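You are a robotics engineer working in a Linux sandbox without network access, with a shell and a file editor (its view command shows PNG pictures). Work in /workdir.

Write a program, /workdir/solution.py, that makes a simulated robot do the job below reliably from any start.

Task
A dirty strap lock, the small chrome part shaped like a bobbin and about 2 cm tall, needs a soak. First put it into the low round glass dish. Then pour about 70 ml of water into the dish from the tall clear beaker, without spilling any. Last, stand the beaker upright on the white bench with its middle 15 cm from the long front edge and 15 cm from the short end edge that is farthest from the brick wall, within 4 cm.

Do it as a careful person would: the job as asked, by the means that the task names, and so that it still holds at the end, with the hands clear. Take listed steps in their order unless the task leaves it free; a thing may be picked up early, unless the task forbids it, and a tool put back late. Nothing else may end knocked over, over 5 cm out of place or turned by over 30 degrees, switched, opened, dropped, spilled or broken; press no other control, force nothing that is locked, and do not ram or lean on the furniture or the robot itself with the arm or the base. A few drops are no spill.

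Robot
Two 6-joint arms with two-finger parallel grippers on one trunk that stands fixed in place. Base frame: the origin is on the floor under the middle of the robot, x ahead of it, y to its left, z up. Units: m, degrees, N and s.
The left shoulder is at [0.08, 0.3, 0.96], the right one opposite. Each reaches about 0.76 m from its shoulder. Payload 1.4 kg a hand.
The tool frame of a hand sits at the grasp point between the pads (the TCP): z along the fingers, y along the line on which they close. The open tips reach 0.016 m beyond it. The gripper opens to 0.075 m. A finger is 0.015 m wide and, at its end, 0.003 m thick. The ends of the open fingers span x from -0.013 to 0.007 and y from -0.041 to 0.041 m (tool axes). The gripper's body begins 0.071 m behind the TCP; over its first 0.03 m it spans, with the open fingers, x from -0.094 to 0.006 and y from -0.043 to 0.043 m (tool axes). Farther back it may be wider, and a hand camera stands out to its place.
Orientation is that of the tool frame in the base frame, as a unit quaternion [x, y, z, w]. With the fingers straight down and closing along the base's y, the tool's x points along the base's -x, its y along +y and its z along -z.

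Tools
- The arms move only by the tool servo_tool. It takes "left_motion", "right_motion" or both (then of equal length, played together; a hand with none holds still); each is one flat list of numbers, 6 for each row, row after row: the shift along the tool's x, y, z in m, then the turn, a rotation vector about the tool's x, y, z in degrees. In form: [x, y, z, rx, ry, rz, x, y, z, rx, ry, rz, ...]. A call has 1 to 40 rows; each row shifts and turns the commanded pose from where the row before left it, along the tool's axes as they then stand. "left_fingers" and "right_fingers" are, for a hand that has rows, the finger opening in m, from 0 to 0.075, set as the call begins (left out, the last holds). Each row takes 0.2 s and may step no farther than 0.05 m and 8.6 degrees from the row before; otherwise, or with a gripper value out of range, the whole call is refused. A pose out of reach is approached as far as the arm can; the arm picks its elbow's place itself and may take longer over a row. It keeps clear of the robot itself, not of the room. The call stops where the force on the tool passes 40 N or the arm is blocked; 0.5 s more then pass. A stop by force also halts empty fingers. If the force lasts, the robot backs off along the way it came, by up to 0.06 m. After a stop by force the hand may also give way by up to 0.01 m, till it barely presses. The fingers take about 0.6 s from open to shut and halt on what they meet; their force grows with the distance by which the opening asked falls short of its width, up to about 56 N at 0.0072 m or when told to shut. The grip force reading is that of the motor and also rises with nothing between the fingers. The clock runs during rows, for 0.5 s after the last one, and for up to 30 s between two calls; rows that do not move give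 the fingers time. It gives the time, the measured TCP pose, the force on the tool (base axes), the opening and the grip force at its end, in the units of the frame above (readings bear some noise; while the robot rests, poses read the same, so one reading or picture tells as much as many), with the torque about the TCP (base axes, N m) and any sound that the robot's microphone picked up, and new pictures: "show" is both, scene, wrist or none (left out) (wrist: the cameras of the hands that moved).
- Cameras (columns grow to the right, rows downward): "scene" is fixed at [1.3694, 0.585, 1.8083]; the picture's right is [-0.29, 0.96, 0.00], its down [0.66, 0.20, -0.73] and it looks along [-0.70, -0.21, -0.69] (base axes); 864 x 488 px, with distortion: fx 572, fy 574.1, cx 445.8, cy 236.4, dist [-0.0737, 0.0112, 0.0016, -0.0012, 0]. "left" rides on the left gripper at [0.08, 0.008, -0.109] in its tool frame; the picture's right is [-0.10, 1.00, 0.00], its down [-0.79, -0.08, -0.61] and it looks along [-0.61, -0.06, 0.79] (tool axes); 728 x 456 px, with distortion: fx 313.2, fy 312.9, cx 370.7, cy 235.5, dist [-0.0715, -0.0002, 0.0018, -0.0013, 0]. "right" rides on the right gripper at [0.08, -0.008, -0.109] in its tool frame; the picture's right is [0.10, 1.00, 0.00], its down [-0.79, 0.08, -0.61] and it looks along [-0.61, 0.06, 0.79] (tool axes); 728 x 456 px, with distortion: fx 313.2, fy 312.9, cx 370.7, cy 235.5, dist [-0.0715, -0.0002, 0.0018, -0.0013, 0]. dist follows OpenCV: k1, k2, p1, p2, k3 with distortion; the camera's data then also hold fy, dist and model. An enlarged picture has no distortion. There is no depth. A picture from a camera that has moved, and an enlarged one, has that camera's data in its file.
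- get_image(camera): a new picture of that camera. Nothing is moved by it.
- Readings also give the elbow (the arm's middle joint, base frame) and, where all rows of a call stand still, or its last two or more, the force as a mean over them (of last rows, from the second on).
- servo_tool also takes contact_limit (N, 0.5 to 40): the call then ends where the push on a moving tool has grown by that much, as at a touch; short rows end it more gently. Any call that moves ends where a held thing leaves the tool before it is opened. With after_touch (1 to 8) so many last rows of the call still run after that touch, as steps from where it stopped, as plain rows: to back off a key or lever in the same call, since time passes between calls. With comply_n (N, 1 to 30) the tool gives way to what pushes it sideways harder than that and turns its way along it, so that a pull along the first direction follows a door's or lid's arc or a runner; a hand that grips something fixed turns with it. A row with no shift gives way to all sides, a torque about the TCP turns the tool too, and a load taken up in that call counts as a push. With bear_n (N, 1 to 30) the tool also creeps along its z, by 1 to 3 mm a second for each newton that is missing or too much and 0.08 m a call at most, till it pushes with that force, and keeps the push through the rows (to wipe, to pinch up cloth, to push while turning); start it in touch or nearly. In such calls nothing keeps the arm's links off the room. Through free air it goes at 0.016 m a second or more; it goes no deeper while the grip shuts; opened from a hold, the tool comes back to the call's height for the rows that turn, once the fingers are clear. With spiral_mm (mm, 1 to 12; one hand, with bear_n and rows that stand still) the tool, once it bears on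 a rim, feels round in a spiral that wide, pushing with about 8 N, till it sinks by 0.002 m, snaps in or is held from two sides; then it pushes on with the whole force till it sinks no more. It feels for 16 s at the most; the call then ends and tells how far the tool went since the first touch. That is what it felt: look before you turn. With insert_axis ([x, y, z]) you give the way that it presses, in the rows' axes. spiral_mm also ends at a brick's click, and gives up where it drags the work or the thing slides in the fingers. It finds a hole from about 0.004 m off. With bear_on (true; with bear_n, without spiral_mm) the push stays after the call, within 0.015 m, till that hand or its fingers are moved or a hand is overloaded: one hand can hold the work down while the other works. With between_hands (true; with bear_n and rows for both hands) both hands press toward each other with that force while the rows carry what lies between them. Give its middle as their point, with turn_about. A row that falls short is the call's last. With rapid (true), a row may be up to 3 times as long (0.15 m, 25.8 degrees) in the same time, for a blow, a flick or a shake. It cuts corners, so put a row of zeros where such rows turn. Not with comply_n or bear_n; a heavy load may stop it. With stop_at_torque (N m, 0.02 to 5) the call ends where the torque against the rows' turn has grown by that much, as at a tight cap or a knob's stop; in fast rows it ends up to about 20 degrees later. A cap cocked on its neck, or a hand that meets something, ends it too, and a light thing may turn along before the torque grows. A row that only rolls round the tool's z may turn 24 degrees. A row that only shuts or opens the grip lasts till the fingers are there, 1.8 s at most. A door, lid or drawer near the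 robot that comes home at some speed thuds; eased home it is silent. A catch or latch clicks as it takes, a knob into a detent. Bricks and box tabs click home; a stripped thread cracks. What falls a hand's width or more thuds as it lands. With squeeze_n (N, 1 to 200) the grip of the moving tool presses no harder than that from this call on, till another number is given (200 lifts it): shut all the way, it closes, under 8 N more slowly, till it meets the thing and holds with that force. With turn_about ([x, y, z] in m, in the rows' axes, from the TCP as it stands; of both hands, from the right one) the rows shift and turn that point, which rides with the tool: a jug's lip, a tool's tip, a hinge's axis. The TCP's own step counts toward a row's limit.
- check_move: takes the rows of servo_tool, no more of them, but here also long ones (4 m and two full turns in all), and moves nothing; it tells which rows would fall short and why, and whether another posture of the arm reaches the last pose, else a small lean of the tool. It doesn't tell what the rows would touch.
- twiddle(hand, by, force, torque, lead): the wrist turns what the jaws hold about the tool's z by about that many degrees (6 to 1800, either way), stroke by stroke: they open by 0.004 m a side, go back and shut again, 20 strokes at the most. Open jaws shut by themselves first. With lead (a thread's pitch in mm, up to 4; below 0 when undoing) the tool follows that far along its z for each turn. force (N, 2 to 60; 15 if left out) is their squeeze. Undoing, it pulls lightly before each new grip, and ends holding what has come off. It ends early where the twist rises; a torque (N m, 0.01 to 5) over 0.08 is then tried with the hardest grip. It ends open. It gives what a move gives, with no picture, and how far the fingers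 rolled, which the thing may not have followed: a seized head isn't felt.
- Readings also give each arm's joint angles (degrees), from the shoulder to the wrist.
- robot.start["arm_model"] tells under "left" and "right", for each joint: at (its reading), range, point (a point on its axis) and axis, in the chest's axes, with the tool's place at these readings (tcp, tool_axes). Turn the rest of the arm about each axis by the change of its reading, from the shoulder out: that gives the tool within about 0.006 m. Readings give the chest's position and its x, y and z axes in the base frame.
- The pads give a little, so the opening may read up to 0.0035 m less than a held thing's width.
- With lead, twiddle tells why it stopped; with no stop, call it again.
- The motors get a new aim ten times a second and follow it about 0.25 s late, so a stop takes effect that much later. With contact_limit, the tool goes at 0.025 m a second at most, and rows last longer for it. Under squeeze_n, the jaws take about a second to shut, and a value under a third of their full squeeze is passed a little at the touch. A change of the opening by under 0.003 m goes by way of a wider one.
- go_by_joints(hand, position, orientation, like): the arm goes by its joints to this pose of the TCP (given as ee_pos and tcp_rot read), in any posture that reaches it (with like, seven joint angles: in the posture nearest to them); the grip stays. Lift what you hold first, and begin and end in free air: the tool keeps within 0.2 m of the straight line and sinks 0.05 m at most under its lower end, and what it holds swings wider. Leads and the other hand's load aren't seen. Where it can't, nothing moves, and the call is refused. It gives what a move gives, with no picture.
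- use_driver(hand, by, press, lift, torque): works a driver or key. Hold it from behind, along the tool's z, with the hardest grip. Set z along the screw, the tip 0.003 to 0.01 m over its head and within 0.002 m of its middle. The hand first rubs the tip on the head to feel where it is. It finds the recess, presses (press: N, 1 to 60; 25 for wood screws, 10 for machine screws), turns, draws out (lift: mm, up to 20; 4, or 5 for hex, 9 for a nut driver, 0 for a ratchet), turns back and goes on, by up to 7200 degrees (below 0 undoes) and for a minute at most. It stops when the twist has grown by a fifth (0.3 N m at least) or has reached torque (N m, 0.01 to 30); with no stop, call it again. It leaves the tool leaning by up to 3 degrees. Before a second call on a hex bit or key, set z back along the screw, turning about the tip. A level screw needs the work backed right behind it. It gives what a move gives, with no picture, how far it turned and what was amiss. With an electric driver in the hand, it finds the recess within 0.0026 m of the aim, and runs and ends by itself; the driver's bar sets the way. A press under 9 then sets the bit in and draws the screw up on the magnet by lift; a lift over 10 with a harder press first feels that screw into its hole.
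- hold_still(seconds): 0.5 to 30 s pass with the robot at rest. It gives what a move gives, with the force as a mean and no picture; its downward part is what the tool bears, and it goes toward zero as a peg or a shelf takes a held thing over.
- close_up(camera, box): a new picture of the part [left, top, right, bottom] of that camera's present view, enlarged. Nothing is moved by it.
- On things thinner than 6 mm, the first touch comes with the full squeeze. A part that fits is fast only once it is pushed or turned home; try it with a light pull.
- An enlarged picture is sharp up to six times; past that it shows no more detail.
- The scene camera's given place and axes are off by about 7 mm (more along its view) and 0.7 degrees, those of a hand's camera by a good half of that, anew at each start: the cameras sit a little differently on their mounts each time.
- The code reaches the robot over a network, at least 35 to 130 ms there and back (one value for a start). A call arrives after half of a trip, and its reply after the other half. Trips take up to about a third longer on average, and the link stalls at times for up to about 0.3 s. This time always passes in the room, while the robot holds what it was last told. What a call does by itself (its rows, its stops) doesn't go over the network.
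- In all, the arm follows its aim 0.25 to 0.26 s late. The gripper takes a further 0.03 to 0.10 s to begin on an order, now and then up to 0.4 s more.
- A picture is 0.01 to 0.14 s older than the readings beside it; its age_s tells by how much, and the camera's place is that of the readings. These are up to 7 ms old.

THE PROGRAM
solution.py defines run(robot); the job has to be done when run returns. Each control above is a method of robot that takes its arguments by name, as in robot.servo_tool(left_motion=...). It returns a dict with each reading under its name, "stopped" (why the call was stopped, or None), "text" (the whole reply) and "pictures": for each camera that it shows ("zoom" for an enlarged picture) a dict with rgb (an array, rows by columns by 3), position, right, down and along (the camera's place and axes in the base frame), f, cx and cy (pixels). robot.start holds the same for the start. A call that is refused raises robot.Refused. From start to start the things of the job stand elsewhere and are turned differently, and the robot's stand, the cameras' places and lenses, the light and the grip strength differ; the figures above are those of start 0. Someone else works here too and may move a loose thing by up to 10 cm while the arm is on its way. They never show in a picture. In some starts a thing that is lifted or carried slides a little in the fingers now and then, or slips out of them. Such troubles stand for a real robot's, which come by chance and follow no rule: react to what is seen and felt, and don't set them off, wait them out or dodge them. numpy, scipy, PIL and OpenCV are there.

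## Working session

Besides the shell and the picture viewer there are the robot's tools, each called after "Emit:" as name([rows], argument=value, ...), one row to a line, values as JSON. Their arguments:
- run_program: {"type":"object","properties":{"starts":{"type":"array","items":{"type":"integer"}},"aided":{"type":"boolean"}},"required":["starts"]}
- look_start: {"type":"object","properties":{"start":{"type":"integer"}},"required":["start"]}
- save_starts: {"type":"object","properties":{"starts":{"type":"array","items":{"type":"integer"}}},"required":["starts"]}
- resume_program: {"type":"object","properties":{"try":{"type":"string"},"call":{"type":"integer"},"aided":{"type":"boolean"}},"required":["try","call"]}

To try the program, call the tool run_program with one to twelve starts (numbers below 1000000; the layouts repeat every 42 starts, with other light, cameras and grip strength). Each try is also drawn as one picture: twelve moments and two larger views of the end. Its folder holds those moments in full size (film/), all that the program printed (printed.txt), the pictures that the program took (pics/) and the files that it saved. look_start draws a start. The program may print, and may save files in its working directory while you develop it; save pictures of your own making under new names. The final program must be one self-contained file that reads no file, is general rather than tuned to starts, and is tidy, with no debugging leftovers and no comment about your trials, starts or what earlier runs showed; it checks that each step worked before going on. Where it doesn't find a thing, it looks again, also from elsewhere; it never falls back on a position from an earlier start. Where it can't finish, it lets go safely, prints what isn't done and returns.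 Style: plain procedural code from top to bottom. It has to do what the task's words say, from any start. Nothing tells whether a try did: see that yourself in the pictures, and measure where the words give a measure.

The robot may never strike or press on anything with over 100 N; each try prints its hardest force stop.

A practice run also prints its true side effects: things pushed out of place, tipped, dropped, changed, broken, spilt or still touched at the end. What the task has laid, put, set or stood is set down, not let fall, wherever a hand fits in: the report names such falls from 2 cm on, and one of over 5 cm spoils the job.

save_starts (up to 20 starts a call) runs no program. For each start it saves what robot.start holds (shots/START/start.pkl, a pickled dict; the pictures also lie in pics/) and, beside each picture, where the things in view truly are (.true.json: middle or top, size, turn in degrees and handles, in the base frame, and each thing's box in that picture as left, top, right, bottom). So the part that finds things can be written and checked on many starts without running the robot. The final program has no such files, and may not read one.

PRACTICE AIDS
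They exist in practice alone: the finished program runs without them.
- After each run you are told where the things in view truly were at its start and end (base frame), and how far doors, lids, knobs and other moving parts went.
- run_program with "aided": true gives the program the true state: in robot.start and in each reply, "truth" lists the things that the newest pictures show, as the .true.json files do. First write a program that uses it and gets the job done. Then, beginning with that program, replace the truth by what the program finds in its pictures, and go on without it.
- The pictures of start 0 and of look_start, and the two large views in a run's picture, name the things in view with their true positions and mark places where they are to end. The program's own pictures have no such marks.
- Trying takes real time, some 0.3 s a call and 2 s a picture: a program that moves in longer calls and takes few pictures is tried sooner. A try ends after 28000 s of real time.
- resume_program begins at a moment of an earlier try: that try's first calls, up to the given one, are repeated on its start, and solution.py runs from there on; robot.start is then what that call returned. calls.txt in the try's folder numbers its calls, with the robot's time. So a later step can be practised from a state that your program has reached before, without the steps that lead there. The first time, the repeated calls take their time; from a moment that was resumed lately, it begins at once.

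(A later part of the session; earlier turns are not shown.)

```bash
cat > src/p3_look.py <<'E'


# ---------------------------------------------------------------- the hands' shapes and cameras
# In tool axes, with a finger's y counted outward from its pad. A ball is x, y, z and radius.

FINGER_BALLS = np.array([[0.001, 0.002, 0.011, 0.004], [-0.001, 0.003, -0.005, 0.006], [-0.003, 0.006, -0.025, 0.009],
                         [-0.005, 0.011, -0.045, 0.012], [-0.006, 0.011, -0.062, 0.014], [-0.022, 0.003, -0.013, 0.007],
                         [-0.045, 0.006, -0.04, 0.01], [-0.085, 0.01, -0.065, 0.015], [-0.045, 0.008, -0.065, 0.018]])
BODY_BALLS = np.array([[-0.044, 0, -0.11, 0.045], [-0.044, 0, -0.17, 0.04], [-0.044, 0, -0.24, 0.045],
                       [-0.005, 0, -0.08, 0.014], [0.02, 0, -0.12, 0.012], [0.05, 0, -0.12, 0.012], [0.087, 0, -0.12, 0.018]])
FINGER_EDGES = np.array([[[0.005, 0.0054, 0.004], [0.005, 0.0079, -0.01]], [[0.005, 0.0114, -0.019], [0.005, 0.0239, -0.049]],
                         [[-0.012, 0.0, 0.003], [-0.055, 0.0, -0.0477]]])
FINGER_CORNERS = np.array([[0.005, 0, 0.015], [0.005, 0.004, 0.015], [-0.005, 0, 0.013], [0.005, 0.024, -0.049],
                           [0.005, 0.024, -0.068], [0.005, 0, -0.068], [-0.075, 0, -0.068]])
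PALM_CORNERS = np.array([[x, y, z] for x, z in ((0.005, -0.065), (-0.09, -0.11)) for y in (-0.06, 0.06)])


def both_fingers(points, gap):
    left = points.copy()
    left[..., 1] += gap / 2
    right = left.copy()
    right[..., 1] *= -1
    return np.concatenate([left, right])


def hand_balls(gap):
    return np.concatenate([both_fingers(FINGER_BALLS, gap), BODY_BALLS])


def carried(picture, pose):
    """The picture with its camera's place and axes put through a pose."""
    axes = {key: pose[:3, :3] @ picture[key] for key in ("right", "down", "along")}
    return {**picture, **axes, "position": apply(pose, np.array(picture["position"]))}


def hand_lens(arm, picture):
    """A hand's camera in tool axes, moved on its mount till the fingers' edges lie where it sees them."""
    lens = carried(picture, np.linalg.inv(arm["read"]))
    edges = both_fingers(FINGER_EDGES, arm["gap"])
    points = np.linspace(edges[:, 0], edges[:, 1], 15).reshape(-1, 3)
    keys = edge_keys(lens, points, np.tile(unit(edges[:, 1] - edges[:, 0]), (15, 1)))
    field, offset = edge_field(lens), np.zeros(3)
    for sigma, reach in ((2.5, 0.013), (0.5, 0.002)):
        trials = offset + np.stack(np.meshgrid(*[np.linspace(-reach, reach, 19)] * 3), -1).reshape(-1, 3)
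        offset = trials[agreement(blurred(field, sigma), project(lens, points + trials[:, None]), keys).argmax()]
    note('mount', offset * 1000)  #D
    return {**lens, "position": lens["position"] - offset}


def camera_now(world, camera):
    if camera == "scene":
        return world["scene"]
    return carried(world["arms"][camera]["lens"], where(world["arms"][camera], "read"))


def look(world, camera, middle, radius):
    """A new picture of a ball-shaped region, as much enlarged as it allows, with the hand's own parts marked."""
    lens = camera_now(world, camera)
    size = np.array(lens["rgb"].shape[1::-1])
    pixels = project(lens, middle + radius * np.array([lens["right"], lens["down"], -lens["right"], -lens["down"]]))
    half = size / 2 * np.clip((np.ptp(pixels, axis=0) / size).max(), 1 / 6, 1)
    centre = np.clip((pixels.min(0) + pixels.max(0)) / 2, half, size - half)
    box = [int(round(v)) for v in (*(centre - half), *(centre + half))]
    reply = world["robot"].close_up(camera=camera, box=box)
    keep_truth(reply)  #D
    picture = {**reply["pictures"]["zoom"], **{key: lens[key] for key in ("position", "right", "down", "along")}}
    hidden = np.zeros(picture["rgb"].shape[:2], np.uint8)
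    if camera in HANDS:
        arm = world["arms"][camera]
        for part in (*np.split(both_fingers(FINGER_CORNERS, arm["gap"]), 2), PALM_CORNERS):
            hull = cv2.convexHull(project(picture, apply(where(arm, "read"), part)).astype(np.int32))
            cv2.fillConvexPoly(hidden, hull, 1)
            cv2.polylines(hidden, [hull], True, 1, 5)
    return {**picture, "hidden": hidden > 0}


def view_room(world, arm, pose, points):
    """By how much the scene camera's lines of sight to the points pass clear of an arm in this pose."""
    hinges = arm_chain(arm["hand"], joints_for(arm["hand"], as_read(arm, pose[None]))[0])[1][0] - arm["shift"]
    links = np.linspace(hinges[1:3], hinges[2:4], 8).reshape(-1, 3)
    hand = hand_balls(arm["gap"])
    centres = np.concatenate([links, apply(pose, hand[:, :3])]) - points[:, None]
    radii = np.concatenate([np.full(len(links), 0.05), hand[:, 3]])
    rays = unit(world["scene"]["position"] - points)[:, None]
    nearest = np.maximum((centres * rays).sum(-1, keepdims=True), 0) * rays
    return (length(centres - nearest) - radii).min(-1)


# ---------------------------------------------------------------- keeping track of the things
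# world["seen"] holds the middle and the axis of each thing that is on the bench.

def seek(world, camera, thing, middle, axes, reach, lean=None):
    """Look closely for a thing near a guess. Gives its middle, its axis and the picture, or None."""
    picture = look(world, camera, middle, reach + np.hypot(thing["radius"], thing["height"] / 2))
    depth = 0.03 if camera == "scene" else 1.3 * reach
    score, foot, axis = fit(picture, thing, middle, axes, reach, depth, lean or (1 if camera == "scene" else 6))
    pixels = project(picture, outline(thing, foot, axis, picture["position"])[0])
    shown = sample(np.float32(~picture["hidden"]), pixels).mean()
    log_fit(world, camera, thing, picture, middle, score, shown, foot, axis, axes, reach, depth, lean)  #D
    if score > thing["sure"] * max(shown, 0.7):
        return middle_of(thing, foot, axis), axis, picture
    return None


def spot(world, camera, thing, middle, reach, lying):
    """Note where a thing rests on the bench, if it is found near the guess."""
    found = seek(world, camera, thing, middle, LYING_AXES if lying else [UP], reach, 12 if lying else None)
    if found:
        height = BENCH_TOP + (LYING_HEIGHT if lying else thing["height"] / 2)
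        middle = on_level(found[2], found[0], height) if camera == "scene" else found[0] * FLAT + height * UP
        world["seen"][thing["name"]] = (middle, found[1] if lying else UP)
    return bool(found)


def bench_grid(world, inward, along):
    return apply(world["bench"], np.array([[x, y, 0] for x in inward for y in along]))


def search(world, camera, things):
    """Go over the front part of the bench with one camera. Gives the things that it didn't find."""
    tiles = []
    for along in (0.15, 0.39, 0.63, 0.87):
        cells = bench_grid(world, (0.05, 0.13, 0.21, 0.29), along + np.array([-0.08, 0, 0.08]))
        if in_view(camera_now(world, camera), cells).any():
            tiles.append((look(world, camera, cells.mean(0) + 0.03 * UP, 0.2), cells))
    missing = list(things)
    for thing, lying in [(thing, False) for thing in things] + [(LOCK, True)]:
        if thing in missing:
            axes = LYING_AXES[::2] if lying else [UP]
            guesses = [guess for picture, cells in tiles for guess in likely_places(picture, thing, cells, axes, 3)]
            note('guesses', thing['name'], [(round(float(s), 2), m[:2].round(2).tolist()) for s, m in best_of(guesses, 3)])  #D
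            if any(spot(world, camera, thing, middle, 0.015 if camera == "scene" else 0.05, lying)
                   for _, middle in best_of(guesses, 3)):
                missing.remove(thing)
    return missing


def place_of(world, thing):
    return world["seen"][thing["name"]][0] * FLAT + BENCH_TOP * UP


def is_lying(world, thing):
    return world["seen"][thing["name"]][1][2] < 0.5


def still_there(world, thing):
    return thing["name"] in world["seen"] and spot(world, "scene", thing, world["seen"][thing["name"]][0], 0.03,
                                                   is_lying(world, thing))


def on_bench(world):
    """The things that stand by themselves: not in a hand, nor in the dish."""
    held = [arm["held"] for arm in world["arms"].values()]
    return [thing for thing in THINGS if thing not in held and not (thing is LOCK and world["lock in dish"])]


def check_places(world, things):
    """Make sure that the things have stayed where they were, as far as the arms let the scene camera see."""
    for thing in things:
        before = world["seen"][thing["name"]][0]
        room = min(view_room(world, arm, where(arm), before[None])[0] for arm in world["arms"].values())
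        if room > thing["radius"] and not (still_there(world, thing) and length(world["seen"][thing["name"]][0] - before) < 0.01):
            raise Retry(f"the {thing['name']} is not where it was")


def sight(world, arm, thing, reach):
    """Find a thing with the hand's camera, and learn from that where the hand truly is."""
    middle, axis = world["seen"][thing["name"]]
    found = seek(world, arm["hand"], thing, middle, [axis], reach, 15 if is_lying(world, thing) else None)
    if not found:
        raise Retry(f"the {arm['hand']} hand doesn't see the {thing['name']} where it was")
    pose = where(arm, "read")
    spin = np.eye(3) if thing is LOCK else turn(np.degrees(np.cross(found[1], UP)))
    arm["shift"] = arm["read"][:3, 3] - middle - spin @ (pose[:3, 3] - found[0])
    arm["twist"] = arm["read"][:3, :3].T @ spin @ pose[:3, :3]
    note('  shift', arm['shift'] * 1000, 'twist', Rotation.from_matrix(arm['twist']).as_rotvec(degrees=True))  #D
E
cat > src/p4_plan.py <<'E'


# ---------------------------------------------------------------- planning
# Choices are made by cost: about 1 is a little awkward, HOPELESS can't be done.
# A grip is the tool's pose in the frame of a thing: at its foot, z up its axis, x the way the hand faces.

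HOPELESS, RELAY_COST = 40, 3
SWINGS = np.arange(-60, 61, 12)  # of the hand, away from straight out
CARRY_HEIGHT = 0.018
FREE_STRIP = (0.06, 0.21)  # the part of the bench, from its front edge, where loads travel and rest


def grips_of(thing):
    return np.array([make_pose([-short, 0, height], tool_axes(0, pitch)) for pitch, height, short in thing["grips"]])


def off_strip(world, points):
    inward = (points - world["bench"][:3, 3]) @ world["bench"][:3, 0]
    return np.maximum(FREE_STRIP[0] - inward, 0) + np.maximum(inward - FREE_STRIP[1], 0) / 2


def clearance(world, centres, radii, others):
    """The least distance from balls to the other things."""
    least = np.full(centres.shape[:-2], 1.0)
    for thing in others:
        d = centres - place_of(world, thing)
        out, over = np.hypot(d[..., 0], d[..., 1]) - thing["radius"], d[..., 2] - thing["height"]
        away = np.hypot(np.maximum(out, 0), np.maximum(over, 0)) + np.minimum(np.maximum(out, over), 0)
        least = np.minimum(least, (away - radii).min(-1))
    return least


def hand_cost(world, arm, poses, gap, others):
    """What tool poses cost for being near the arm's limits, the bench and the other things."""
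    joints, short = joints_for(arm["hand"], as_read(arm, poses))
    room = np.delete(np.minimum(joints - JOINT_MIN, JOINT_MAX - joints), 2, -1).min(-1)
    balls = hand_balls(gap)
    centres = apply(poses, balls[:, :3])
    over_bench = (centres[..., 2] - balls[:, 3]).min(-1) - BENCH_TOP
    return (5 * np.exp(short / 0.008) + 5 * np.exp(-room / 5) + 2 * np.exp(-over_bench / 0.006)
            + 10 * np.exp(-clearance(world, centres, balls[:, 3], others) / 0.008))


def load_cost(world, thing, stands, others):
    """What poses of a carried thing cost for being near the others, high up or off the free strip."""
    skin = np.array([thing["radius"] * heading(azimuth) for azimuth in range(0, 360, 30)])
    feet = stands[..., :3, 3]
    return (10 * np.exp(-clearance(world, apply(stands, skin), 0, others) / 0.008) + (off_strip(world, feet) / 0.03) ** 2
            + ((feet[..., 2] - BENCH_TOP - CARRY_HEIGHT) / (0.015 if thing is BEAKER else 0.04)) ** 2)


def others_than(world, *things):
    return [thing for thing in on_bench(world) if thing not in things]


def reaching(world, arm, thing, grips, spots):
    """For each grip and each spot, the cost and the tool's pose of the best way to a thing there."""
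    facing = azimuth_of(spots + arm["shift"] - TURRET[arm["hand"]])[:, None] + SWINGS
    poses = make_pose(spots[:, None], turn(facing[..., None] * UP)) @ grips[:, None, None]
    gripped = LOCK if thing is DISH else thing
    others = others_than(world, thing, gripped)
    stops = [(0, 0), *thing["way"], np.mean(thing["way"][:2], axis=0)]
    costs = np.max([hand_cost(world, arm, backed(poses, *stop), gripped["open"], others) for stop in stops], 0)
    costs += (SWINGS / 60) ** 2 + 0.2 * np.arange(len(grips))[:, None, None]
    best = costs.argmin(-1)
    return costs.min(-1), np.take_along_axis(poses, best[..., None, None, None], 2)[:, :, 0]


def resting_spots(world, thing, near):
    """Spots where a thing may be stood for a while, the given one first, and what each costs."""
    spots = np.vstack([near, bench_grid(world, np.linspace(*FREE_STRIP, 6), np.arange(0.1, 0.8, 0.025))])
    room = clearance(world, spots[:, None], thing["radius"], others_than(world, thing))
    return spots, 20 * np.exp(-room / 0.012) + (off_strip(world, spots) / 0.02) ** 2 + 2 * length(spots - near)


def choose(world, thing, ending_cost, holder=None):
    """Choose the arm and the grip with which to move a thing toward the step's ending. Gives them
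    and a spot at which it has to change hands or grips first, or None if it needn't."""
    here = place_of(world, thing) if holder is None else stand_of(holder)[:3, 3] * FLAT + BENCH_TOP * UP
    spots, spot_costs = resting_spots(world, thing, here)
    grips = grips_of(thing)
    tables = [(arm, grips, reaching(world, arm, thing, grips, spots)[0], ending_cost(world, arm, grips))
              for arm in world["arms"].values()]
    onward = RELAY_COST + spot_costs + np.min([costs + endings[:, None] for _, _, costs, endings in tables], (0, 1))
    if holder is not None:
        grips = holder["grip"][None]
        tables = [(holder, grips, reaching(world, holder, thing, grips, spots)[0], ending_cost(world, holder, grips))]
    options = []
    for arm, grips, costs, endings in tables:
        for grip, cost, ending in zip(grips, costs, endings):
            first = cost[0] if holder is None else 0
            options.append((first + ending, arm, grip, None))
            options.append((first + (cost + onward).min(), arm, grip, spots[(cost + onward).argmin()]))
    cost, arm, grip, relay = min(options, key=lambda option: option[0])
    note('choose', thing['name'], round(cost, 1), arm['hand'], grip[:3, 3] * 1000, round(np.degrees(np.arcsin(-grip[2, 2]))), None if relay is None else relay * 100)  #D
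    if cost > HOPELESS:
        raise GiveUp(f"no way was found to move the {thing['name']} within the arms' reach")
    return arm, grip, relay


def stand_of(arm):
    """The pose of the thing that an arm holds."""
    return where(arm) @ np.linalg.inv(arm["grip"])


def route(world, arm, target, gap):
    """Poses to go through on the way to a target: the straight line, bent by trials till it costs least."""
    parts = np.linspace(0, 1, 33)
    line = between(where(arm), target, parts)
    weights = np.maximum(1 - np.abs(4 * parts[:, None] - [1, 2, 3]), 0)
    dice, bends, others = np.random.default_rng(0), np.zeros((3, 3)), on_bench(world)
    for spread in (0.1, 0.06, 0.04, 0.025, 0.015, 0.01):
        trials = dice.normal(size=(120, 1, 3)) + 0.6 * dice.normal(size=(120, 3, 3))
        trials = bends + spread * np.linspace(0, 1, 120)[:, None, None] * trials * [1, 1, 0.15 if arm["held"] is BEAKER else 0.7]
        paths = shifted(line, weights @ trials)
        costs = hand_cost(world, arm, paths, gap, others)
        if arm["held"]:
            costs += load_cost(world, arm["held"], paths @ np.linalg.inv(arm["grip"]), others)
        steps = length(np.diff(paths[..., :3, 3], axis=1))
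        best = ((steps * (5 + 10 * costs[:, 1:])).sum(1) + 0.3 * costs.max(1)).argmin()
        bends = trials[best]
    note('route', arm['hand'], costs[best, [0, -1]], costs[best].max().round(1), (paths[best, ::8, :3, 3] * 100).round().astype(int).tolist())  #D
    if costs[best].max() > 12 + 2 * costs[best, [0, -1]].max():
        raise Retry(f"the {arm['hand']} hand has no clear way")
    return paths[best, 8::8]


def lookout(arm, azimuth, pitch=45, radius=0.26):
    """A pose near the shoulder and above all that stands on the bench."""
    return make_pose(TURRET[arm["hand"]] + radius * heading(azimuth) + 0.15 * UP - arm["shift"], tool_axes(azimuth, pitch))


def parking(world, arm):
    """The pose, turned outward, in which an arm hides least of the work from the scene camera."""
    points = np.array([middle for middle, _ in world["seen"].values()] + [apply(world["bench"], BEAKER_PLACE)])
    strip = bench_grid(world, FREE_STRIP, np.arange(0.1, 0.8, 0.05))
    poses = [lookout(arm, SIDE[arm["hand"]] * azimuth) for azimuth in (20, 35, 5, 50)]
    return min(poses, key=lambda pose: np.maximum(0.07 - view_room(world, arm, pose, points), 0).sum()
               + 0.1 * (view_room(world, arm, pose, strip) < 0.03).mean())


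def pouring(world, facing, way, tilts):
    """Poses of the beaker as it tips toward the dish, with the hand facing one way and the water going another."""
    ahead = heading(way)
    spins = turn(np.outer(tilts, np.cross(UP, ahead)))
    back = np.interp(tilts, [0, 45], [0.072, 0.011])
    height = np.interp(tilts, [0, 50], [CARRY_HEIGHT + 0.007, 0.015]) + BEAKER["height"] * np.cos(np.radians(tilts))
    lips = place_of(world, DISH) - np.outer(back, ahead) + np.outer(np.maximum(height, 0.064), UP)
    return make_pose(lips - spins @ (0.035 * ahead + BEAKER["height"] * UP), spins @ turn(facing * UP))


def best_pour(world, arm, grips):
    """For each grip the cost of the best pour, the way that the hand faces in it, and the way of the water.
    The water leaves well ahead of the lower finger."""
    outward = azimuth_of(place_of(world, DISH) + arm["shift"] - TURRET[arm["hand"]])
    options = np.array([(swing, aside) for swing in SWINGS for aside in (-68, -55, -40, 40, 55, 68)])
    ways = outward + np.cumsum(options, 1)
    stands = np.array([pouring(world, facing, way, np.array([0, 25, 50, 62, 73])) for facing, way in ways])
    costs = hand_cost(world, arm, stands @ grips[:, None, None], 0.07, [DISH]).max(-1)
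    costs += (options[:, 0] / 60) ** 2 + (68 - np.abs(options[:, 1])) / 60 + (off_strip(world, stands[:, 0, :3, 3]) / 0.025) ** 2
    if arm["held"]:
        costs += 4 * length((stands[:, 0] - stand_of(arm))[:, :3, 3]) - 4 * length(place_of(world, DISH) - stand_of(arm)[:3, 3])
    costs += ((grips[:, 2, 3] - grips_of(BEAKER)[0, 2, 3]) / 0.015)[:, None] ** 2
    return costs.min(1), ways[costs.argmin(1)]


def dish_cost(world, arm, grips):
    return np.full(len(grips), 2 * reaching(world, arm, DISH, grips_of(DISH), place_of(world, DISH)[None])[0].min())


def place_cost(world, arm, grips):
    return reaching(world, arm, BEAKER, grips, world["goal"][None])[0][:, 0]


def pour_cost(world, arm, grips):
    return best_pour(world, arm, grips)[0] + np.minimum(place_cost(world, arm, grips), RELAY_COST)
E
cat > src/p5_task.py <<'E'


# ---------------------------------------------------------------- handling

def travel(world, arm, target, gap):
    """Take the empty hand to a pose, around the things."""
    stops = route(world, arm, target, max(gap, arm["gap"]))
    follow(arm, straight([where(arm), *stops], 0.025, 6), **{arm["hand"] + "_fingers": gap})


def park(world):
    for arm in world["arms"].values():
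        target = parking(world, arm)
        if not arm["held"] and length((target - where(arm))[:3, 3]) > 0.04:
            if arm["read"][2, 3] < BENCH_TOP:
                move(arm, [shifted(where(arm), (BENCH_TOP + 0.07 - arm["read"][2, 3]) * UP)], 0.03)
            travel(world, arm, target, min(arm["gap"], WIDE_OPEN))


def survey(world, things):
    """Find the things: where they were, else anywhere in the scene camera's view, else with the hands' cameras."""
    missing = [thing for thing in things if not still_there(world, thing)]
    missing = missing and search(world, "scene", missing)
    if missing:
        park(world)
        missing = search(world, "scene", missing)
    for arm in world["arms"].values():
        for azimuth in (-25, 5):
            if missing and not arm["held"]:
                travel(world, arm, lookout(arm, SIDE[arm["hand"]] * azimuth, 60, 0.36), WIDE_OPEN)
                missing = search(world, arm["hand"], missing)
                park(world)
    if missing:
        raise Retry(f"the {missing[0]['name']} was not found")


def take_bearings(world):
    """Let each hand look at the glass nearest to it, so as to relate its readings to the scene camera."""
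    for arm in world["arms"].values():
        for thing in sorted((BEAKER, DISH), key=lambda one: length(place_of(world, one) - TURRET[arm["hand"]])):
            toward = place_of(world, thing) - TURRET[arm["hand"]]
            travel(world, arm, lookout(arm, azimuth_of(toward), 55, np.clip(length(toward) - 0.18, 0.26, 0.45)), WIDE_OPEN)
            try:
                sight(world, arm, thing, 0.07)
                break
            except Retry as trouble:
                print(trouble)
        park(world)


def check_hold(world, arm):
    """Make sure that the hand still has its thing, and see how the beaker sits in it."""
    thing = arm["held"]
    if not thing["gaps"][0] < arm["gap"] < thing["gaps"][1]:
        raise Retry(f"the {thing['name']} is not in the fingers")
    if thing is BEAKER:
        pose = where(arm, "read")
        stand = pose @ np.linalg.inv(arm["grip"])
        middle = middle_of(BEAKER, stand[:3, 3], stand[:3, 2])
        found = (seek(world, arm["hand"], BEAKER, middle, [stand[:3, 2]], 0.012)
                 or seek(world, arm["hand"], BEAKER, middle, [stand[:3, 2]], 0.04, 15))
        if not found:
            raise Retry("the beaker is not seen in the hand")
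        middle, axis, _ = found
        ahead = unit(np.cross(pose[:3, 1], axis))
        stand = make_pose(middle - axis * BEAKER["height"] / 2, np.transpose([ahead, np.cross(axis, ahead), axis]))
        before, arm["grip"] = arm["grip"], np.linalg.inv(stand) @ pose
        note('  grip', arm['grip'][:3, 3] * 1000, turn_between(before, arm['grip']))  #D
        if abs((arm["grip"] - before)[2, 3]) > 0.008 or length(turn_between(before, arm["grip"])) > 8:
            raise Retry("the beaker has slid in the fingers")


def pick_up(world, arm, thing, grip):
    """Close in on a thing by stages, looking at it from each, then grip and lift it."""
    sunk = 0.006 if is_lying(world, thing) else 0
    target = shifted(reaching(world, arm, thing, grip[None], place_of(world, thing)[None])[1][0, 0], -sunk * UP)
    first, *nearer = [backed(target, *stop) for stop in thing["way"]]
    travel(world, arm, first, thing["open"])
    check_places(world, on_bench(world))
    sight(world, arm, thing, 0.035)
    arm["way out"] = [first]
    for stop in nearer:
        move(arm, [stop], 0.012)
        settle(arm, 0.003)
        arm["way out"].insert(0, stop)
        sight(world, arm, thing, 0.018)
    move(arm, [nearer[-1], target], 0.005)
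    settle(arm)
    set_fingers(arm, 0, squeeze_n=thing["squeeze"])
    if not thing["gaps"][0] < arm["gap"] < thing["gaps"][1]:
        raise Retry(f"the fingers missed the {thing['name']}")
    weight = thing["weight"] - (0.01 * world["poured"] if thing is BEAKER else 0)
    arm.update(held=thing, grip=shifted(grip, -sunk * UP), load=weight)
    move(arm, [backed(target, 0.007, CARRY_HEIGHT)], 0.004)
    settle(arm, 0.004)
    check_hold(world, arm)


def carry(world, arm, target):
    """Carry the held thing low over the bench to a pose of the tool, checking the hold on the way."""
    path = straight([where(arm), *route(world, arm, target, arm["gap"])], 0.01, 2.5)
    for leg in np.array_split(path, len(path) // 16 + 1):
        follow(arm, leg)
        check_hold(world, arm)
    settle(arm, 0.003)


def release(world, arm, gap):
    """Open the fingers and draw the hand back along its way out."""
    arm.update(held=None, load=0.0)
    set_fingers(arm, min(gap, WIDE_OPEN))
    if arm["way out"]:
        way, arm["way out"] = arm["way out"], []
        move(arm, way, 0.01)
    park(world)


def set_down(world, arm, spot):
    """Carry the held thing to a spot of the bench, let the bench take its weight, and let go."""
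    thing = arm["held"]
    stand = reaching(world, arm, thing, arm["grip"][None], spot[None])[1][0, 0] @ np.linalg.inv(arm["grip"])
    carry(world, arm, backed(stand @ arm["grip"], 0.004, CARRY_HEIGHT))
    lower(world, arm, stand)


def lower(world, arm, stand):
    thing, target = arm["held"], stand @ arm["grip"]
    move(arm, [target], 0.003)
    if arm["load"]:
        arm["load"] /= 2
        move(arm, [shifted(target, -0.002 * UP)], 0.003)
        arm["load"] = 0.0
        move(arm, [shifted(target, -0.004 * UP)], 0.003)
    world["seen"][thing["name"]] = (middle_of(thing, stand[:3, 3], UP), UP)
    arm["way out"] = [backed(where(arm, "read"), *stop) for stop in thing["way"][::-1]]
    release(world, arm, thing["open"])


# ---------------------------------------------------------------- the strap lock

def put_in_dish(world, arm):
    target = reaching(world, arm, DISH, grips_of(DISH), place_of(world, DISH)[None])
    target = target[1][target[0].argmin(), 0]
    above = backed(target, *DISH["way"][0])
    check_places(world, on_bench(world))
    carry(world, arm, above)
    sight(world, arm, DISH, 0.025)
    move(arm, [above, target], 0.005)
    settle(arm, 0.004)
    arm["way out"] = [above]
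    world["seen"][LOCK["name"]] = (middle_of(LOCK, place_of(world, DISH), UP), world["seen"][LOCK["name"]][1])
    release(world, arm, arm["gap"] + 0.012)


def lock_is_in(world):
    survey(world, THINGS)
    world["lock in dish"] = length(place_of(world, LOCK) - place_of(world, DISH)) < 0.032
    return world["lock in dish"]


# ---------------------------------------------------------------- the water

def content(thing, level, tilt=0.0):
    """Millilitres in a glass, with the water up to a level on the wall toward which it tilts."""
    floor, narrow, top, wide = thing["inside"]
    heights, radii = np.linspace(floor, top, 400), np.linspace(narrow, wide, 400)
    dry = (heights - np.reshape(level, (-1, 1))) / np.tan(np.radians(np.reshape(tilt, (-1, 1))) + 1e-6) + wide
    chord = np.clip(dry / radii, -1, 1)
    return 1e6 * (top - floor) * (radii ** 2 * (np.arccos(chord) - chord * np.sqrt(1 - chord ** 2))).mean(-1)


def tilt_that_leaves(millilitres):
    tilts = np.arange(90, 0, -0.25)
    return np.interp(millilitres, content(BEAKER, BEAKER["height"], tilts), tilts)


def water_votes(world, camera, thing, middle, axis, amounts):
    """For each amount, how well a camera sees the ring that so much water makes on a glass's wall."""
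    found = seek(world, camera, thing, middle, [axis], 0.025, 4)
    if not found:
        return 0 * amounts
    middle, axis, picture = found
    floor, narrow, top, wide = thing["inside"]
    levels = np.arange(floor + 0.003, top - 0.004, 0.0002)
    spokes = np.array([heading(azimuth) for azimuth in range(0, 360, 4)])
    centres = middle + np.outer(levels - thing["height"] / 2, axis)
    rings = centres[:, None] + np.interp(levels, [floor, top], [narrow, wide])[:, None, None] * spokes
    field = blurred(edge_field(picture), 0.0004 * pixels_a_metre(picture, middle))
    votes = agreement(field, project(picture, rings), edge_keys(picture, rings, np.cross(UP, spokes)))
    log_water(camera, thing, levels, votes)  #D
    return np.interp(amounts, content(thing, levels), votes - np.median(votes), 0, 0)


def measure_water(world, arm):
    """See how much the upright beaker holds at first, and later how much of it is in the dish."""
    world["robot"].hold_still(seconds=2)
    stand = where(arm, "read") @ np.linalg.inv(arm["grip"])
    amounts = np.arange(0, world["water"] + 5 if world["water"] else 350, 0.5)
    votes = 0
    for camera in (arm["hand"], "scene"):
        votes += water_votes(world, camera, BEAKER, middle_of(BEAKER, stand[:3, 3], stand[:3, 2]), stand[:3, 2], amounts)
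        if world["water"]:
            votes += water_votes(world, camera, DISH, *world["seen"][DISH["name"]], world["water"] - amounts)
    if votes.max() < 0.15:
        raise Retry("the water's level is not seen")
    world["water"] = world["water"] or amounts[votes.argmax()]
    world["poured"] = world["water"] - amounts[votes.argmax()]
    print(f"{world['poured']:.0f} of {world['water']:.0f} ml are in the dish")


def tip_and_return(world, arm, facing, way, tilt):
    """Tip the beaker over the dish, slowly from where the water nears the lip, and bring it back upright."""
    slow = min(tilt, tilt_that_leaves(world["water"] - world["poured"])) - 6
    follow(arm, pouring(world, facing, way, np.linspace(0, slow, 28)) @ arm["grip"])
    try:
        settle(arm)
        check_places(world, [DISH])
        for tilts in np.array_split(np.linspace(slow, tilt, int((tilt - slow) / 0.2)), int(tilt - slow)):
            learn_trim(arm, 0.4)
            follow(arm, pouring(world, facing, way, tilts) @ arm["grip"])
        log_pour(world, arm, tilt)  #D
        world["robot"].hold_still(seconds=4)
        follow(arm, pouring(world, facing, way, np.linspace(tilt, slow, 8)) @ arm["grip"])
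        world["robot"].hold_still(seconds=2)
    finally:
        move(arm, pouring(world, facing, way, np.linspace(slow, 0, 28)) @ arm["grip"], 0.01)


def pour(world, arm):
    """Pour in stages, learning from the amount after each how far the beaker truly tips."""
    facing, way = best_pour(world, arm, arm["grip"][None])[1][0]
    note('pour', facing, way - facing)  #D
    check_places(world, [DISH])
    carry(world, arm, pouring(world, facing, way, [0])[0] @ arm["grip"])
    lead, known = 0.0, False
    for _ in range(6):
        sight(world, arm, DISH, 0.025)
        check_hold(world, arm)
        measure_water(world, arm)
        before = world["poured"]
        if enough_poured(world):
            return
        if world["tilt"] is not None:
            known = before > world["poured before"] + 4
            lead = world["tilt"] - tilt_that_leaves(world["water"] - before)
        aim = WANTED_ML if known else min(max(WANTED_ML - 28, before + 10), WANTED_ML)
        world["tilt"], world["poured before"] = tilt_that_leaves(world["water"] - aim) + lead, before
        tip_and_return(world, arm, facing, way, world["tilt"])
        settle(arm, 0.003)
    raise Retry("too little water has come out")


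def enough_poured(world):
    return world["poured"] > WANTED_ML - 6


# ---------------------------------------------------------------- the beaker's place

def stand_at_goal(world, arm):
    set_down(world, arm, world["goal"])
    survey(world, [BEAKER])
    world["goal"] = world["goal"] - np.clip(place_of(world, BEAKER) - apply(world["bench"], BEAKER_PLACE), -0.04, 0.04)


def beaker_is_placed(world):
    return BEAKER in on_bench(world) and length(place_of(world, BEAKER) - apply(world["bench"], BEAKER_PLACE)) < 0.018


# ---------------------------------------------------------------- the job

def holder_of(world):
    return next((arm for arm in world["arms"].values() if arm["held"]), None)


def recover(world):
    """Open and park each hand that holds nothing, and find the things anew."""
    for arm in world["arms"].values():
        thing = arm["held"]
        if thing:
            send(arm, [arm["command"]] * 4)
            if thing["gaps"][0] < arm["gap"] < thing["gaps"][1]:
                continue
            arm["way out"] = [backed(where(arm, "read"), *stop) for stop in thing["way"][::-1]]
        if arm["way out"]:
            release(world, arm, WIDE_OPEN if world["lock in dish"] else LOCK["open"])
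    park(world)
    survey(world, on_bench(world))


def do_step(world, thing, ending_cost, ending, is_done):
    """Get a thing into a hand that can do the step, by way of the bench where needed, and do it."""
    troubles = 0
    for _ in range(30):
        try:
            if world["upset"]:
                recover(world)
                world["upset"] = False
            if holder_of(world) is None:
                if is_done(world):
                    return
                arm, grip, _ = choose(world, thing, ending_cost)
                pick_up(world, arm, thing, grip)
            arm, _, relay = choose(world, thing, ending_cost, holder_of(world))
            if relay is None:
                world["tilt"] = None
                ending(world, arm)
                if is_done(world):
                    return
            else:
                set_down(world, arm, relay)
                survey(world, [thing])
        except Retry as trouble:
            print(f"Looking again: {trouble}")
            note('RETRY', trouble)  #D
            world["upset"], troubles = True, troubles + 1
            if troubles > 9:
                raise GiveUp(str(trouble))
    raise GiveUp(f"the {thing['name']} did not come to its place")


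def run(robot):
    scene = carried(robot.start["pictures"]["scene"], np.eye(4))
    world = {"robot": robot, "scene": scene, "arms": {}, "seen": {}, "lock in dish": False, "water": None, "poured": 0.0, "upset": False}
    for hand in HANDS:
        arm = world["arms"][hand] = new_arm(robot, hand)
        arm["lens"] = hand_lens(arm, robot.start["pictures"][hand])
        arm["way out"] = []
    try:
        world["bench"], seen = find_corner(scene)
        world["goal"] = apply(world["bench"], BEAKER_PLACE)
        survey(world, THINGS)
        park(world)
        take_bearings(world)
        do_step(world, LOCK, dish_cost, put_in_dish, lock_is_in)
        do_step(world, BEAKER, pour_cost, pour, enough_poured)
        do_step(world, BEAKER, place_cost, stand_at_goal, beaker_is_placed)
        print("Done")
    except (GiveUp, Retry) as trouble:
        print("Not done:", trouble)
    finally:  #D
        log_end(world)  #D
E
cat > src/p6_debug.py <<'E'
import pickle, time, os  #D
DBG = {'t': 0, 'n': 0, 'ims': [], 'truth': {}, 'calls': 0}  #D
np.set_printoptions(precision=1, suppress=True, linewidth=200)  #D
def note(*a):  #D
    with open('log.txt', 'a') as f: print(DBG['t'], *a, file=f)  #D
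def trace(arm, reply):  #D
    h = arm["hand"]; DBG['t'] = reply['t']  #D
    extra = [l for l in reply['text'].split('\n') if not l.startswith(('left_', 'right_', 'chest', 't:')) and 'allow a turn' not in l]  #D
    e = (arm["read"][:3, 3] - arm["aim"][:3, 3]) * 1000  #D
    with open('trace.txt', 'a') as f: print(f"{reply['t']} {h} {arm['read'][:3, 3] * 1000} e={e} r={turn_between(arm['aim'], arm['read'])} gap={arm['gap']} g={reply[h + '_gripper_force']} q={arm['joints'].round()}", *extra, file=f)  #D
    if extra: note('!!', *extra); print('!!', reply['t'], *extra)  #D
def keep_truth(reply):  #D
    DBG['t'] = reply.get('t', DBG['t'])  #D
    for t in reply.get('truth', []): DBG['truth'][t['name'][:3]] = t  #D
def log_fit(world, camera, thing, picture, middle, score, shown, foot, axis, axes, reach, depth, lean):  #D
    DBG['n'] += 1; n = DBG['n']  #D
    ok = score > thing['sure'] * max(shown, 0.7)  #D
    note(f"#{n} {camera} {thing['name']} {score:.2f}/{shown:.2f}{'' if ok else ' NO'} d", (middle_of(thing, foot, axis) - middle) * 1000, 'lean %.1f' % np.degrees(np.arccos(min(axis[2], 1))))  #D
    os.makedirs('fits', exist_ok=True)  #D
    pickle.dump(dict(picture={**picture, 'rgb': cv2.imencode('.png', picture['rgb'])[1], 'hidden': np.packbits(picture['hidden'])}, camera=camera, name=thing['name'], middle=middle, axes=axes, reach=reach, depth=depth, lean=lean, score=score, shown=shown, foot=foot, axis=axis), open(f'fits/{n:03d}.pkl', 'wb'))  #D
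    im = picture['rgb'][:, :, ::-1].copy(); u = project(picture, outline(thing, foot, axis, picture['position'], 60)[0])  #D
    im[cv2.morphologyEx(np.uint8(picture['hidden']), cv2.MORPH_GRADIENT, np.ones((2, 2), np.uint8)) > 0] = (255, 0, 255)  #D
    c = (u.min(0) + u.max(0)) / 2; w = max(np.ptp(u, axis=0).max() * 0.65, 30); s = 100 / w  #D
    out = cv2.warpAffine(cv2.GaussianBlur(im, (0, 0), max(0.4 / s, 0.1)), np.array([[s, 0, -(c[0] - w) * s], [0, s, -(c[1] - w) * s]]), (200, 200))  #D
    for p in (u - c + w) * s: cv2.circle(out, (int(p[0] * 16), int(p[1] * 16)), 10, (0, 0, 255), -1, cv2.LINE_AA, 4)  #D
    if camera != 'scene': out = out[::-1, ::-1].copy()  #D
    cv2.putText(out, f"{n} {camera[0]} {score:.2f}/{shown:.2f}", (3, 14), 0, 0.5, (255, 0, 0) if ok else (0, 0, 255), 1 if ok else 2); DBG['ims'].append(out)  #D
def log_water(camera, thing, levels, votes):  #D
    pk = np.flatnonzero(votes == ndimage.maximum_filter1d(votes, 15)); pk = pk[np.argsort(-votes[pk])[:3]]  #D
    note('   water', camera, thing['name'], *['%.1fmm %.0fml %.2f |' % (levels[i] * 1000, content(thing, levels[i])[0], votes[i] - np.median(votes)) for i in pk])  #D
def log_pour(world, arm, tilt):  #D
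    p = look(world, 'scene', place_of(world, DISH) + 0.04 * UP, 0.08); cv2.imwrite(f"pour{DBG['n']}.jpg", p['rgb'][:, :, ::-1])  #D
    p = look(world, arm['hand'], where(arm)[:3, 3], 0.3); cv2.imwrite(f"pourh{DBG['n']}.jpg", p['rgb'][::-1, ::-1, ::-1])  #D
    note('TILT %.1f' % tilt, DBG['truth'].get('bea', {}).get('tilt'), DBG['truth'].get('bea', {}).get('foot_top_z'))  #D
def log_end(world):  #D
    if world['water']:  #D
        for th in (BEAKER, DISH):  #D
            a = np.arange(0, 300, 0.5); print('end', th['name'], a[water_votes(world, 'scene', th, *world['seen'][th['name']], a).argmax()], end='; ')  #D
    ims = DBG['ims'] + [np.zeros((200, 200, 3), np.uint8)] * (-len(DBG['ims']) % 9)  #D
    for k in range(0, len(ims), 63): cv2.imwrite(f'fits{k // 63}.jpg', np.vstack([np.hstack(ims[i:i + 9]) for i in range(k, min(k + 63, len(ims)), 9)]))  #D
    print('t', DBG['t'], 'cpu', round(time.process_time()))  #D
E
rm src/p0_debug.py; cat > build.sh <<'E'
#!/bin/sh
cd /workdir; if [ "$1" = final ]; then cat src/p*.py | grep -v '#D$' > solution.py; else cat src/p*.py > solution.py; fi; python -m pyflakes solution.py 2>/dev/null; python -c "import ast;ast.parse(open('/workdir/solution.py').read())"; wc -l solution.py
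E
chmod +x build.sh; ./build.sh
cat > dev/t8.py <<'E'
# offline planning test with true places
import lib
from lay import *
import time
from multiprocessing import Pool
def one(s):
    d,C,B,D,L,T=layout(s); out=[str(s)]; t=time.time()
    def note(*a):
        if a[0]=='choose': out.append(f"{a[1][:1]}:{a[3][0]}{a[5]}({a[2]})"+('' if a[6] is None else '>%d,%d'%tuple(a[6][:2])))
        if a[0]=='route' and a[3]>max(2.5,1.2*a[2].max()): out.append(f'R{a[3]}')
    lib.note=note
    class R: start=d
    w={'scene':carried(d['pictures']['scene'],np.eye(4)),'arms':{h:new_arm(R,h) for h in HANDS},'bench':C,'goal':apply(C,BEAKER_PLACE),'lock in dish':False,'seen':{th['name']:(middle_of(th,p,UP),UP) for th,p in zip(THINGS,(B,D,L))}}
    def go(a,p,gap=0.075): route(w,a,p,gap); a['aim']=a['read']=p
    for a in w['arms'].values(): a['aim']=a['read']=parking(w,a)
    try:
      for th,ec in ((LOCK,dish_cost),(BEAKER,pour_cost),(BEAKER,place_cost)):
        for _ in range(4):
            if holder_of(w) is None:
                a,g,_=choose(w,th,ec); tg=reaching(w,a,th,g[None],place_of(w,th)[None])[1][0,0]
                go(a,backed(tg,*th['way'][0])); a.update(held=th,grip=g,aim=backed(tg,.007,CARRY_HEIGHT))
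                n=len(out); a,_,relay=choose(w,th,ec,a); del out[n:]
            else: a,_,relay=choose(w,th,ec,holder_of(w))
            if relay is None and ec is dish_cost:
                c,p=reaching(w,a,DISH,grips_of(DISH),D[None]); out.append('d%d'%DISH['grips'][c.argmin()][0]); go(a,backed(p[c.argmin(),0],*DISH['way'][0]),0.012); a['held']=None; w['lock in dish']=True; go(a,parking(w,a),0.03); break
            if relay is None and ec is pour_cost:
                c,ways=best_pour(w,a,a['grip'][None]); f,wy=ways[0]; out.append('P%.0f,%.0f(%.1f)'%(f-azimuth_of(D-TURRET[a['hand']]),wy-f,c[0])); go(a,pouring(w,f,wy,[0])[0]@a['grip']); break
            sp=w['goal'] if relay is None else relay
            tg=reaching(w,a,th,a['grip'][None],sp[None])[1][0,0]; go(a,backed(tg,.004,CARRY_HEIGHT),th['open']); a['held']=None; w['seen'][th['name']]=(middle_of(th,sp,UP),UP)
            a['aim']=backed(tg,*th['way'][0]); go(a,parking(w,a))
            if relay is None: break
        out.append('|')
    except (GiveUp,Retry) as e: out.append(str(e))
    return ' '.join(out)+' %.0fs'%(time.time()-t)
with Pool(2) as pool: print('\n'.join(pool.map(one,eval(sys.argv[1]),1)))
E
OMP_NUM_THREADS=1 python dev/t8.py "range(42)"
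```

```text
1186 solution.py
0 s:l42(2.7) d35 | b:l28(5.1) P-12,-68(1.6) | b:l28(4.0)>59,-9 R5.0 b:r28(0.1) | 2s
1 s:r42(1.2) d48 | b:r28(2.2) P24,40(1.7) | b:r28(0.0) | 2s
2 s:l48(4.0) d28 | b:l14(8.5) P-12,-68(4.7) | b:l14(3.7)>54,10 b:r28(0.1) | 3s
3 s:l48(0.8) d48 | b:l28(2.0) P-12,-55(1.1) | b:l28(0.5) R2.9 | 2s
4 s:l48(0.8) d48 | b:l28(1.3) P-24,-40(0.8) | b:l28(0.0) | 2s
5 s:r48(0.8) d48 | b:l28(4.4)>50,15 P-12,-55(1.1) | b:l28(3.2)>50,7 b:r28(0.1) | 2s
6 s:l36(6.1) d42 | b:l28(2.2) P-24,-55(1.4) | b:l28(0.5) | 2s
7 s:l36(6.6) d42 | b:r28(2.2) P-12,-68(1.7) | b:r28(0.0) | 2s
8 s:l48(7.5) d22 | b:l28(9.6)>56,15 b:r14(6.2) P-12,-68(4.1) | b:r14(0.2) | 2s
9 s:r48(1.2) d42 | b:r28(2.6) P-24,-55(1.5) | b:r28(0.0) | 2s
10 s:l42(1.2) d48 | b:l28(4.6) P-12,-55(1.1) | b:l28(3.3)>48,15 b:r28(0.1) | 2s
11 s:r48(0.8) d48 | b:l28(4.7)>51,15 P-12,-68(1.7) | b:l28(3.3)>57,7 b:r28(0.1) | 2s
12 s:l48(1.3) d42 | b:l28(2.1) P-24,-55(1.5) | b:l28(0.2) | 2s
13 s:r48(0.9) d48 | b:r21(3.7) P-36,-40(2.4) | b:r21(0.1) | 2s
14 s:r48(0.8) d48 | b:l28(5.1)>48,17 b:r28(1.7) P-12,-55(1.1) | b:r28(0.1) | 3s
15 s:l42(33.1) d48 | b:l28(3.1) P-36,-40(1.0) | b:l28(1.6) | 2s
16 s:l48(1.3) d42 | b:l28(2.1) P-12,-55(1.2) | b:l28(0.4) | 2s
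17 s:l42(2.4) d35 | b:l28(3.5) P-12,-68(1.8) | b:l28(1.4) | 2s
18 s:r48(1.0) d48 | b:l28(4.9)>54,10 b:r28(1.6) P-12,-55(1.2) | b:r28(0.0) | 3s
19 s:l48(1.4) d42 | b:l28(4.8) P-24,-55(1.4) | b:l28(3.6)>54,10 b:r28(0.1) | 3s
20 s:r48(0.8) d48 | b:l7(8.1)>59,4 b:r28(1.4) P-36,-40(1.1) | b:r28(0.0) | 2s
21 s:l48(0.8) d48 | b:l28(1.9) P-36,-40(1.0) | b:l28(0.4) | 2s
22 s:l36(7.3) d22 | b:l7(15.2)>63,2 b:r28(3.0) P12,68(2.5) R7.2 | b:r28(0.5) | 2s
23 s:l48(4.3) d22 | b:r21(5.8) P-12,-68(3.7) | b:r21(0.1) | 2s
24 s:l48(1.4) d48 R3.8 | b:l28(1.2) P-12,-40(0.7) | b:l28(0.0) | 2s
25 s:l48(0.9) d48 | b:l28(2.0) P-12,-55(1.1) | b:l28(0.4) | 2s
26 s:l36(7.0) d22 | b:l7(11.3) P12,68(7.0) | b:l7(3.9)>60,-9 b:r28(0.1) | 2s
27 s:l48(0.8) d48 | b:r28(1.3) P-48,-40(1.5) | b:r28(0.0) R2.8 | 2s
28 s:l48(1.8) d42 | b:l28(4.8)>56,10 P-12,-68(1.6) | b:l28(3.3)>56,7 b:r28(0.1) | 2s
29 s:r36(1.9) d48 | b:l28(5.1) P-12,-68(1.6) | b:l28(3.4)>54,10 b:r28(0.1) | 2s
30 s:l48(1.1) d48 | b:r28(1.4) P24,40(1.7) | b:r28(0.0) | 2s
31 s:l42(1.6) d48 | b:l28(4.5) P0,-55(1.1) | b:l28(3.2)>48,12 b:r28(0.1) | 2s
32 s:l48(1.9) d35 | b:l28(2.5) P-12,-68(1.7) | b:l28(0.4) | 2s
33 s:r48(3.3) d28 | b:r7(9.3) P-12,-68(5.3) | b:r7(0.7) | 2s
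34 s:l48(1.4) d42 | b:l21(6.7)>54,10 b:r28(1.6) P-36,-68(1.9) | b:r28(0.0) R6.6 | 2s
35 s:l36(328799.3)>58,-4 no way was found to move the strap lock within the arms' reach 0s
36 s:r36(2.2) d42 | b:l28(5.4)>56,7 b:r28(1.7) P-24,-55(1.2) | b:r28(0.0) | 2s
37 s:l42(1.8) d48 R3.7 | b:l28(1.7) P-24,-40(0.8) | b:l28(0.4) | 2s
38 s:l48(1.0) d48 | b:l28(2.2) P-36,-40(1.0) | b:l28(0.7) | 2s
39 s:l48(1.1) d48 | b:l28(1.9) P-12,-55(1.1) | b:l28(0.4) | 2s
40 s:l48(0.9) d48 | b:l28(1.9) P-36,-40(1.0) | b:l28(0.4) | 2s
41 s:l48(1.9) d42 | b:l28(3.4) P-12,-68(1.7) | b:l28(1.4) | 2s
```

Emit:
run_program(starts=[16], aided=true)

```text
start 16: the program ran to its end; ended at 391 s after 365 calls; force stops 0; side effects: spilled 65 ml or g; spilled 65 ml, and the words allow no drop; water jug is still touched; something was spilt; picture: runs/012_start16/film.png
truly, at the start (base frame, m): chrome strap lock middle [0.552, 0.116, 0.952], turned -22.0 degrees; glass cleaning dish middle [0.581, 0.024, 0.958], turned -35.0 degrees; beaker of water middle [0.622, 0.34, 0.995], turned 71.0 degrees; bench front strip top [0.565, 0.33, 0.94], turned 0.0 degrees
truly, at the end (base frame, m): chrome strap lock middle [0.573, 0.026, 0.956], turned -17.0 degrees; glass cleaning dish middle [0.581, 0.024, 0.958], turned -35.0 degrees; beaker of water middle [0.523, 0.131, 1.025], turned 57.0 degrees; bench front strip top [0.565, 0.33, 0.94], turned 0.0 degrees; dusting brush middle [0.72, -0.08, 0.948], turned 90.0 degrees; sponge middle [0.82, 0.02, 0.956]; guitar lead middle [0.85, 0.332, 0.959]; open-ended spanner middle [0.765, -0.229, 0.941], turned 5.0 degrees
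truly, parts that move: amplifier power key slides from 0 (shut) to 2 (open) mm: -0 at the start, -0 to -0 on the way, -0 at the end; amplifier volume knob turns from 0 (shut) to 300 (open) degrees: 0 at the start, 0 to 0 on the way, 0 at the end; tuner input socket turns from 0 (shut) to 360 (open) degrees: 0 at the start, 0 to 0 on the way, 0 at the end
0 of 42 ml are in the dish
31 of 42 ml are in the dish
Looking again: the beaker is not seen in the hand
Looking again: the beaker is not seen in the hand
Looking again: the beaker is not seen in the hand
Looking again: the beaker is not seen in the hand
Looking again: the beaker is not seen in the hand
Looking again: the beaker is not seen in the hand
Looking again: the beaker is not seen in the hand
Looking again: the beaker is not seen in the hand
Looking again: the beaker is not seen in the hand
Looking again: the beaker is not seen in the hand
Not done: the beaker is not seen in the hand
end beaker 0.0; end dish 0.0; t 385.8 cpu 90
```

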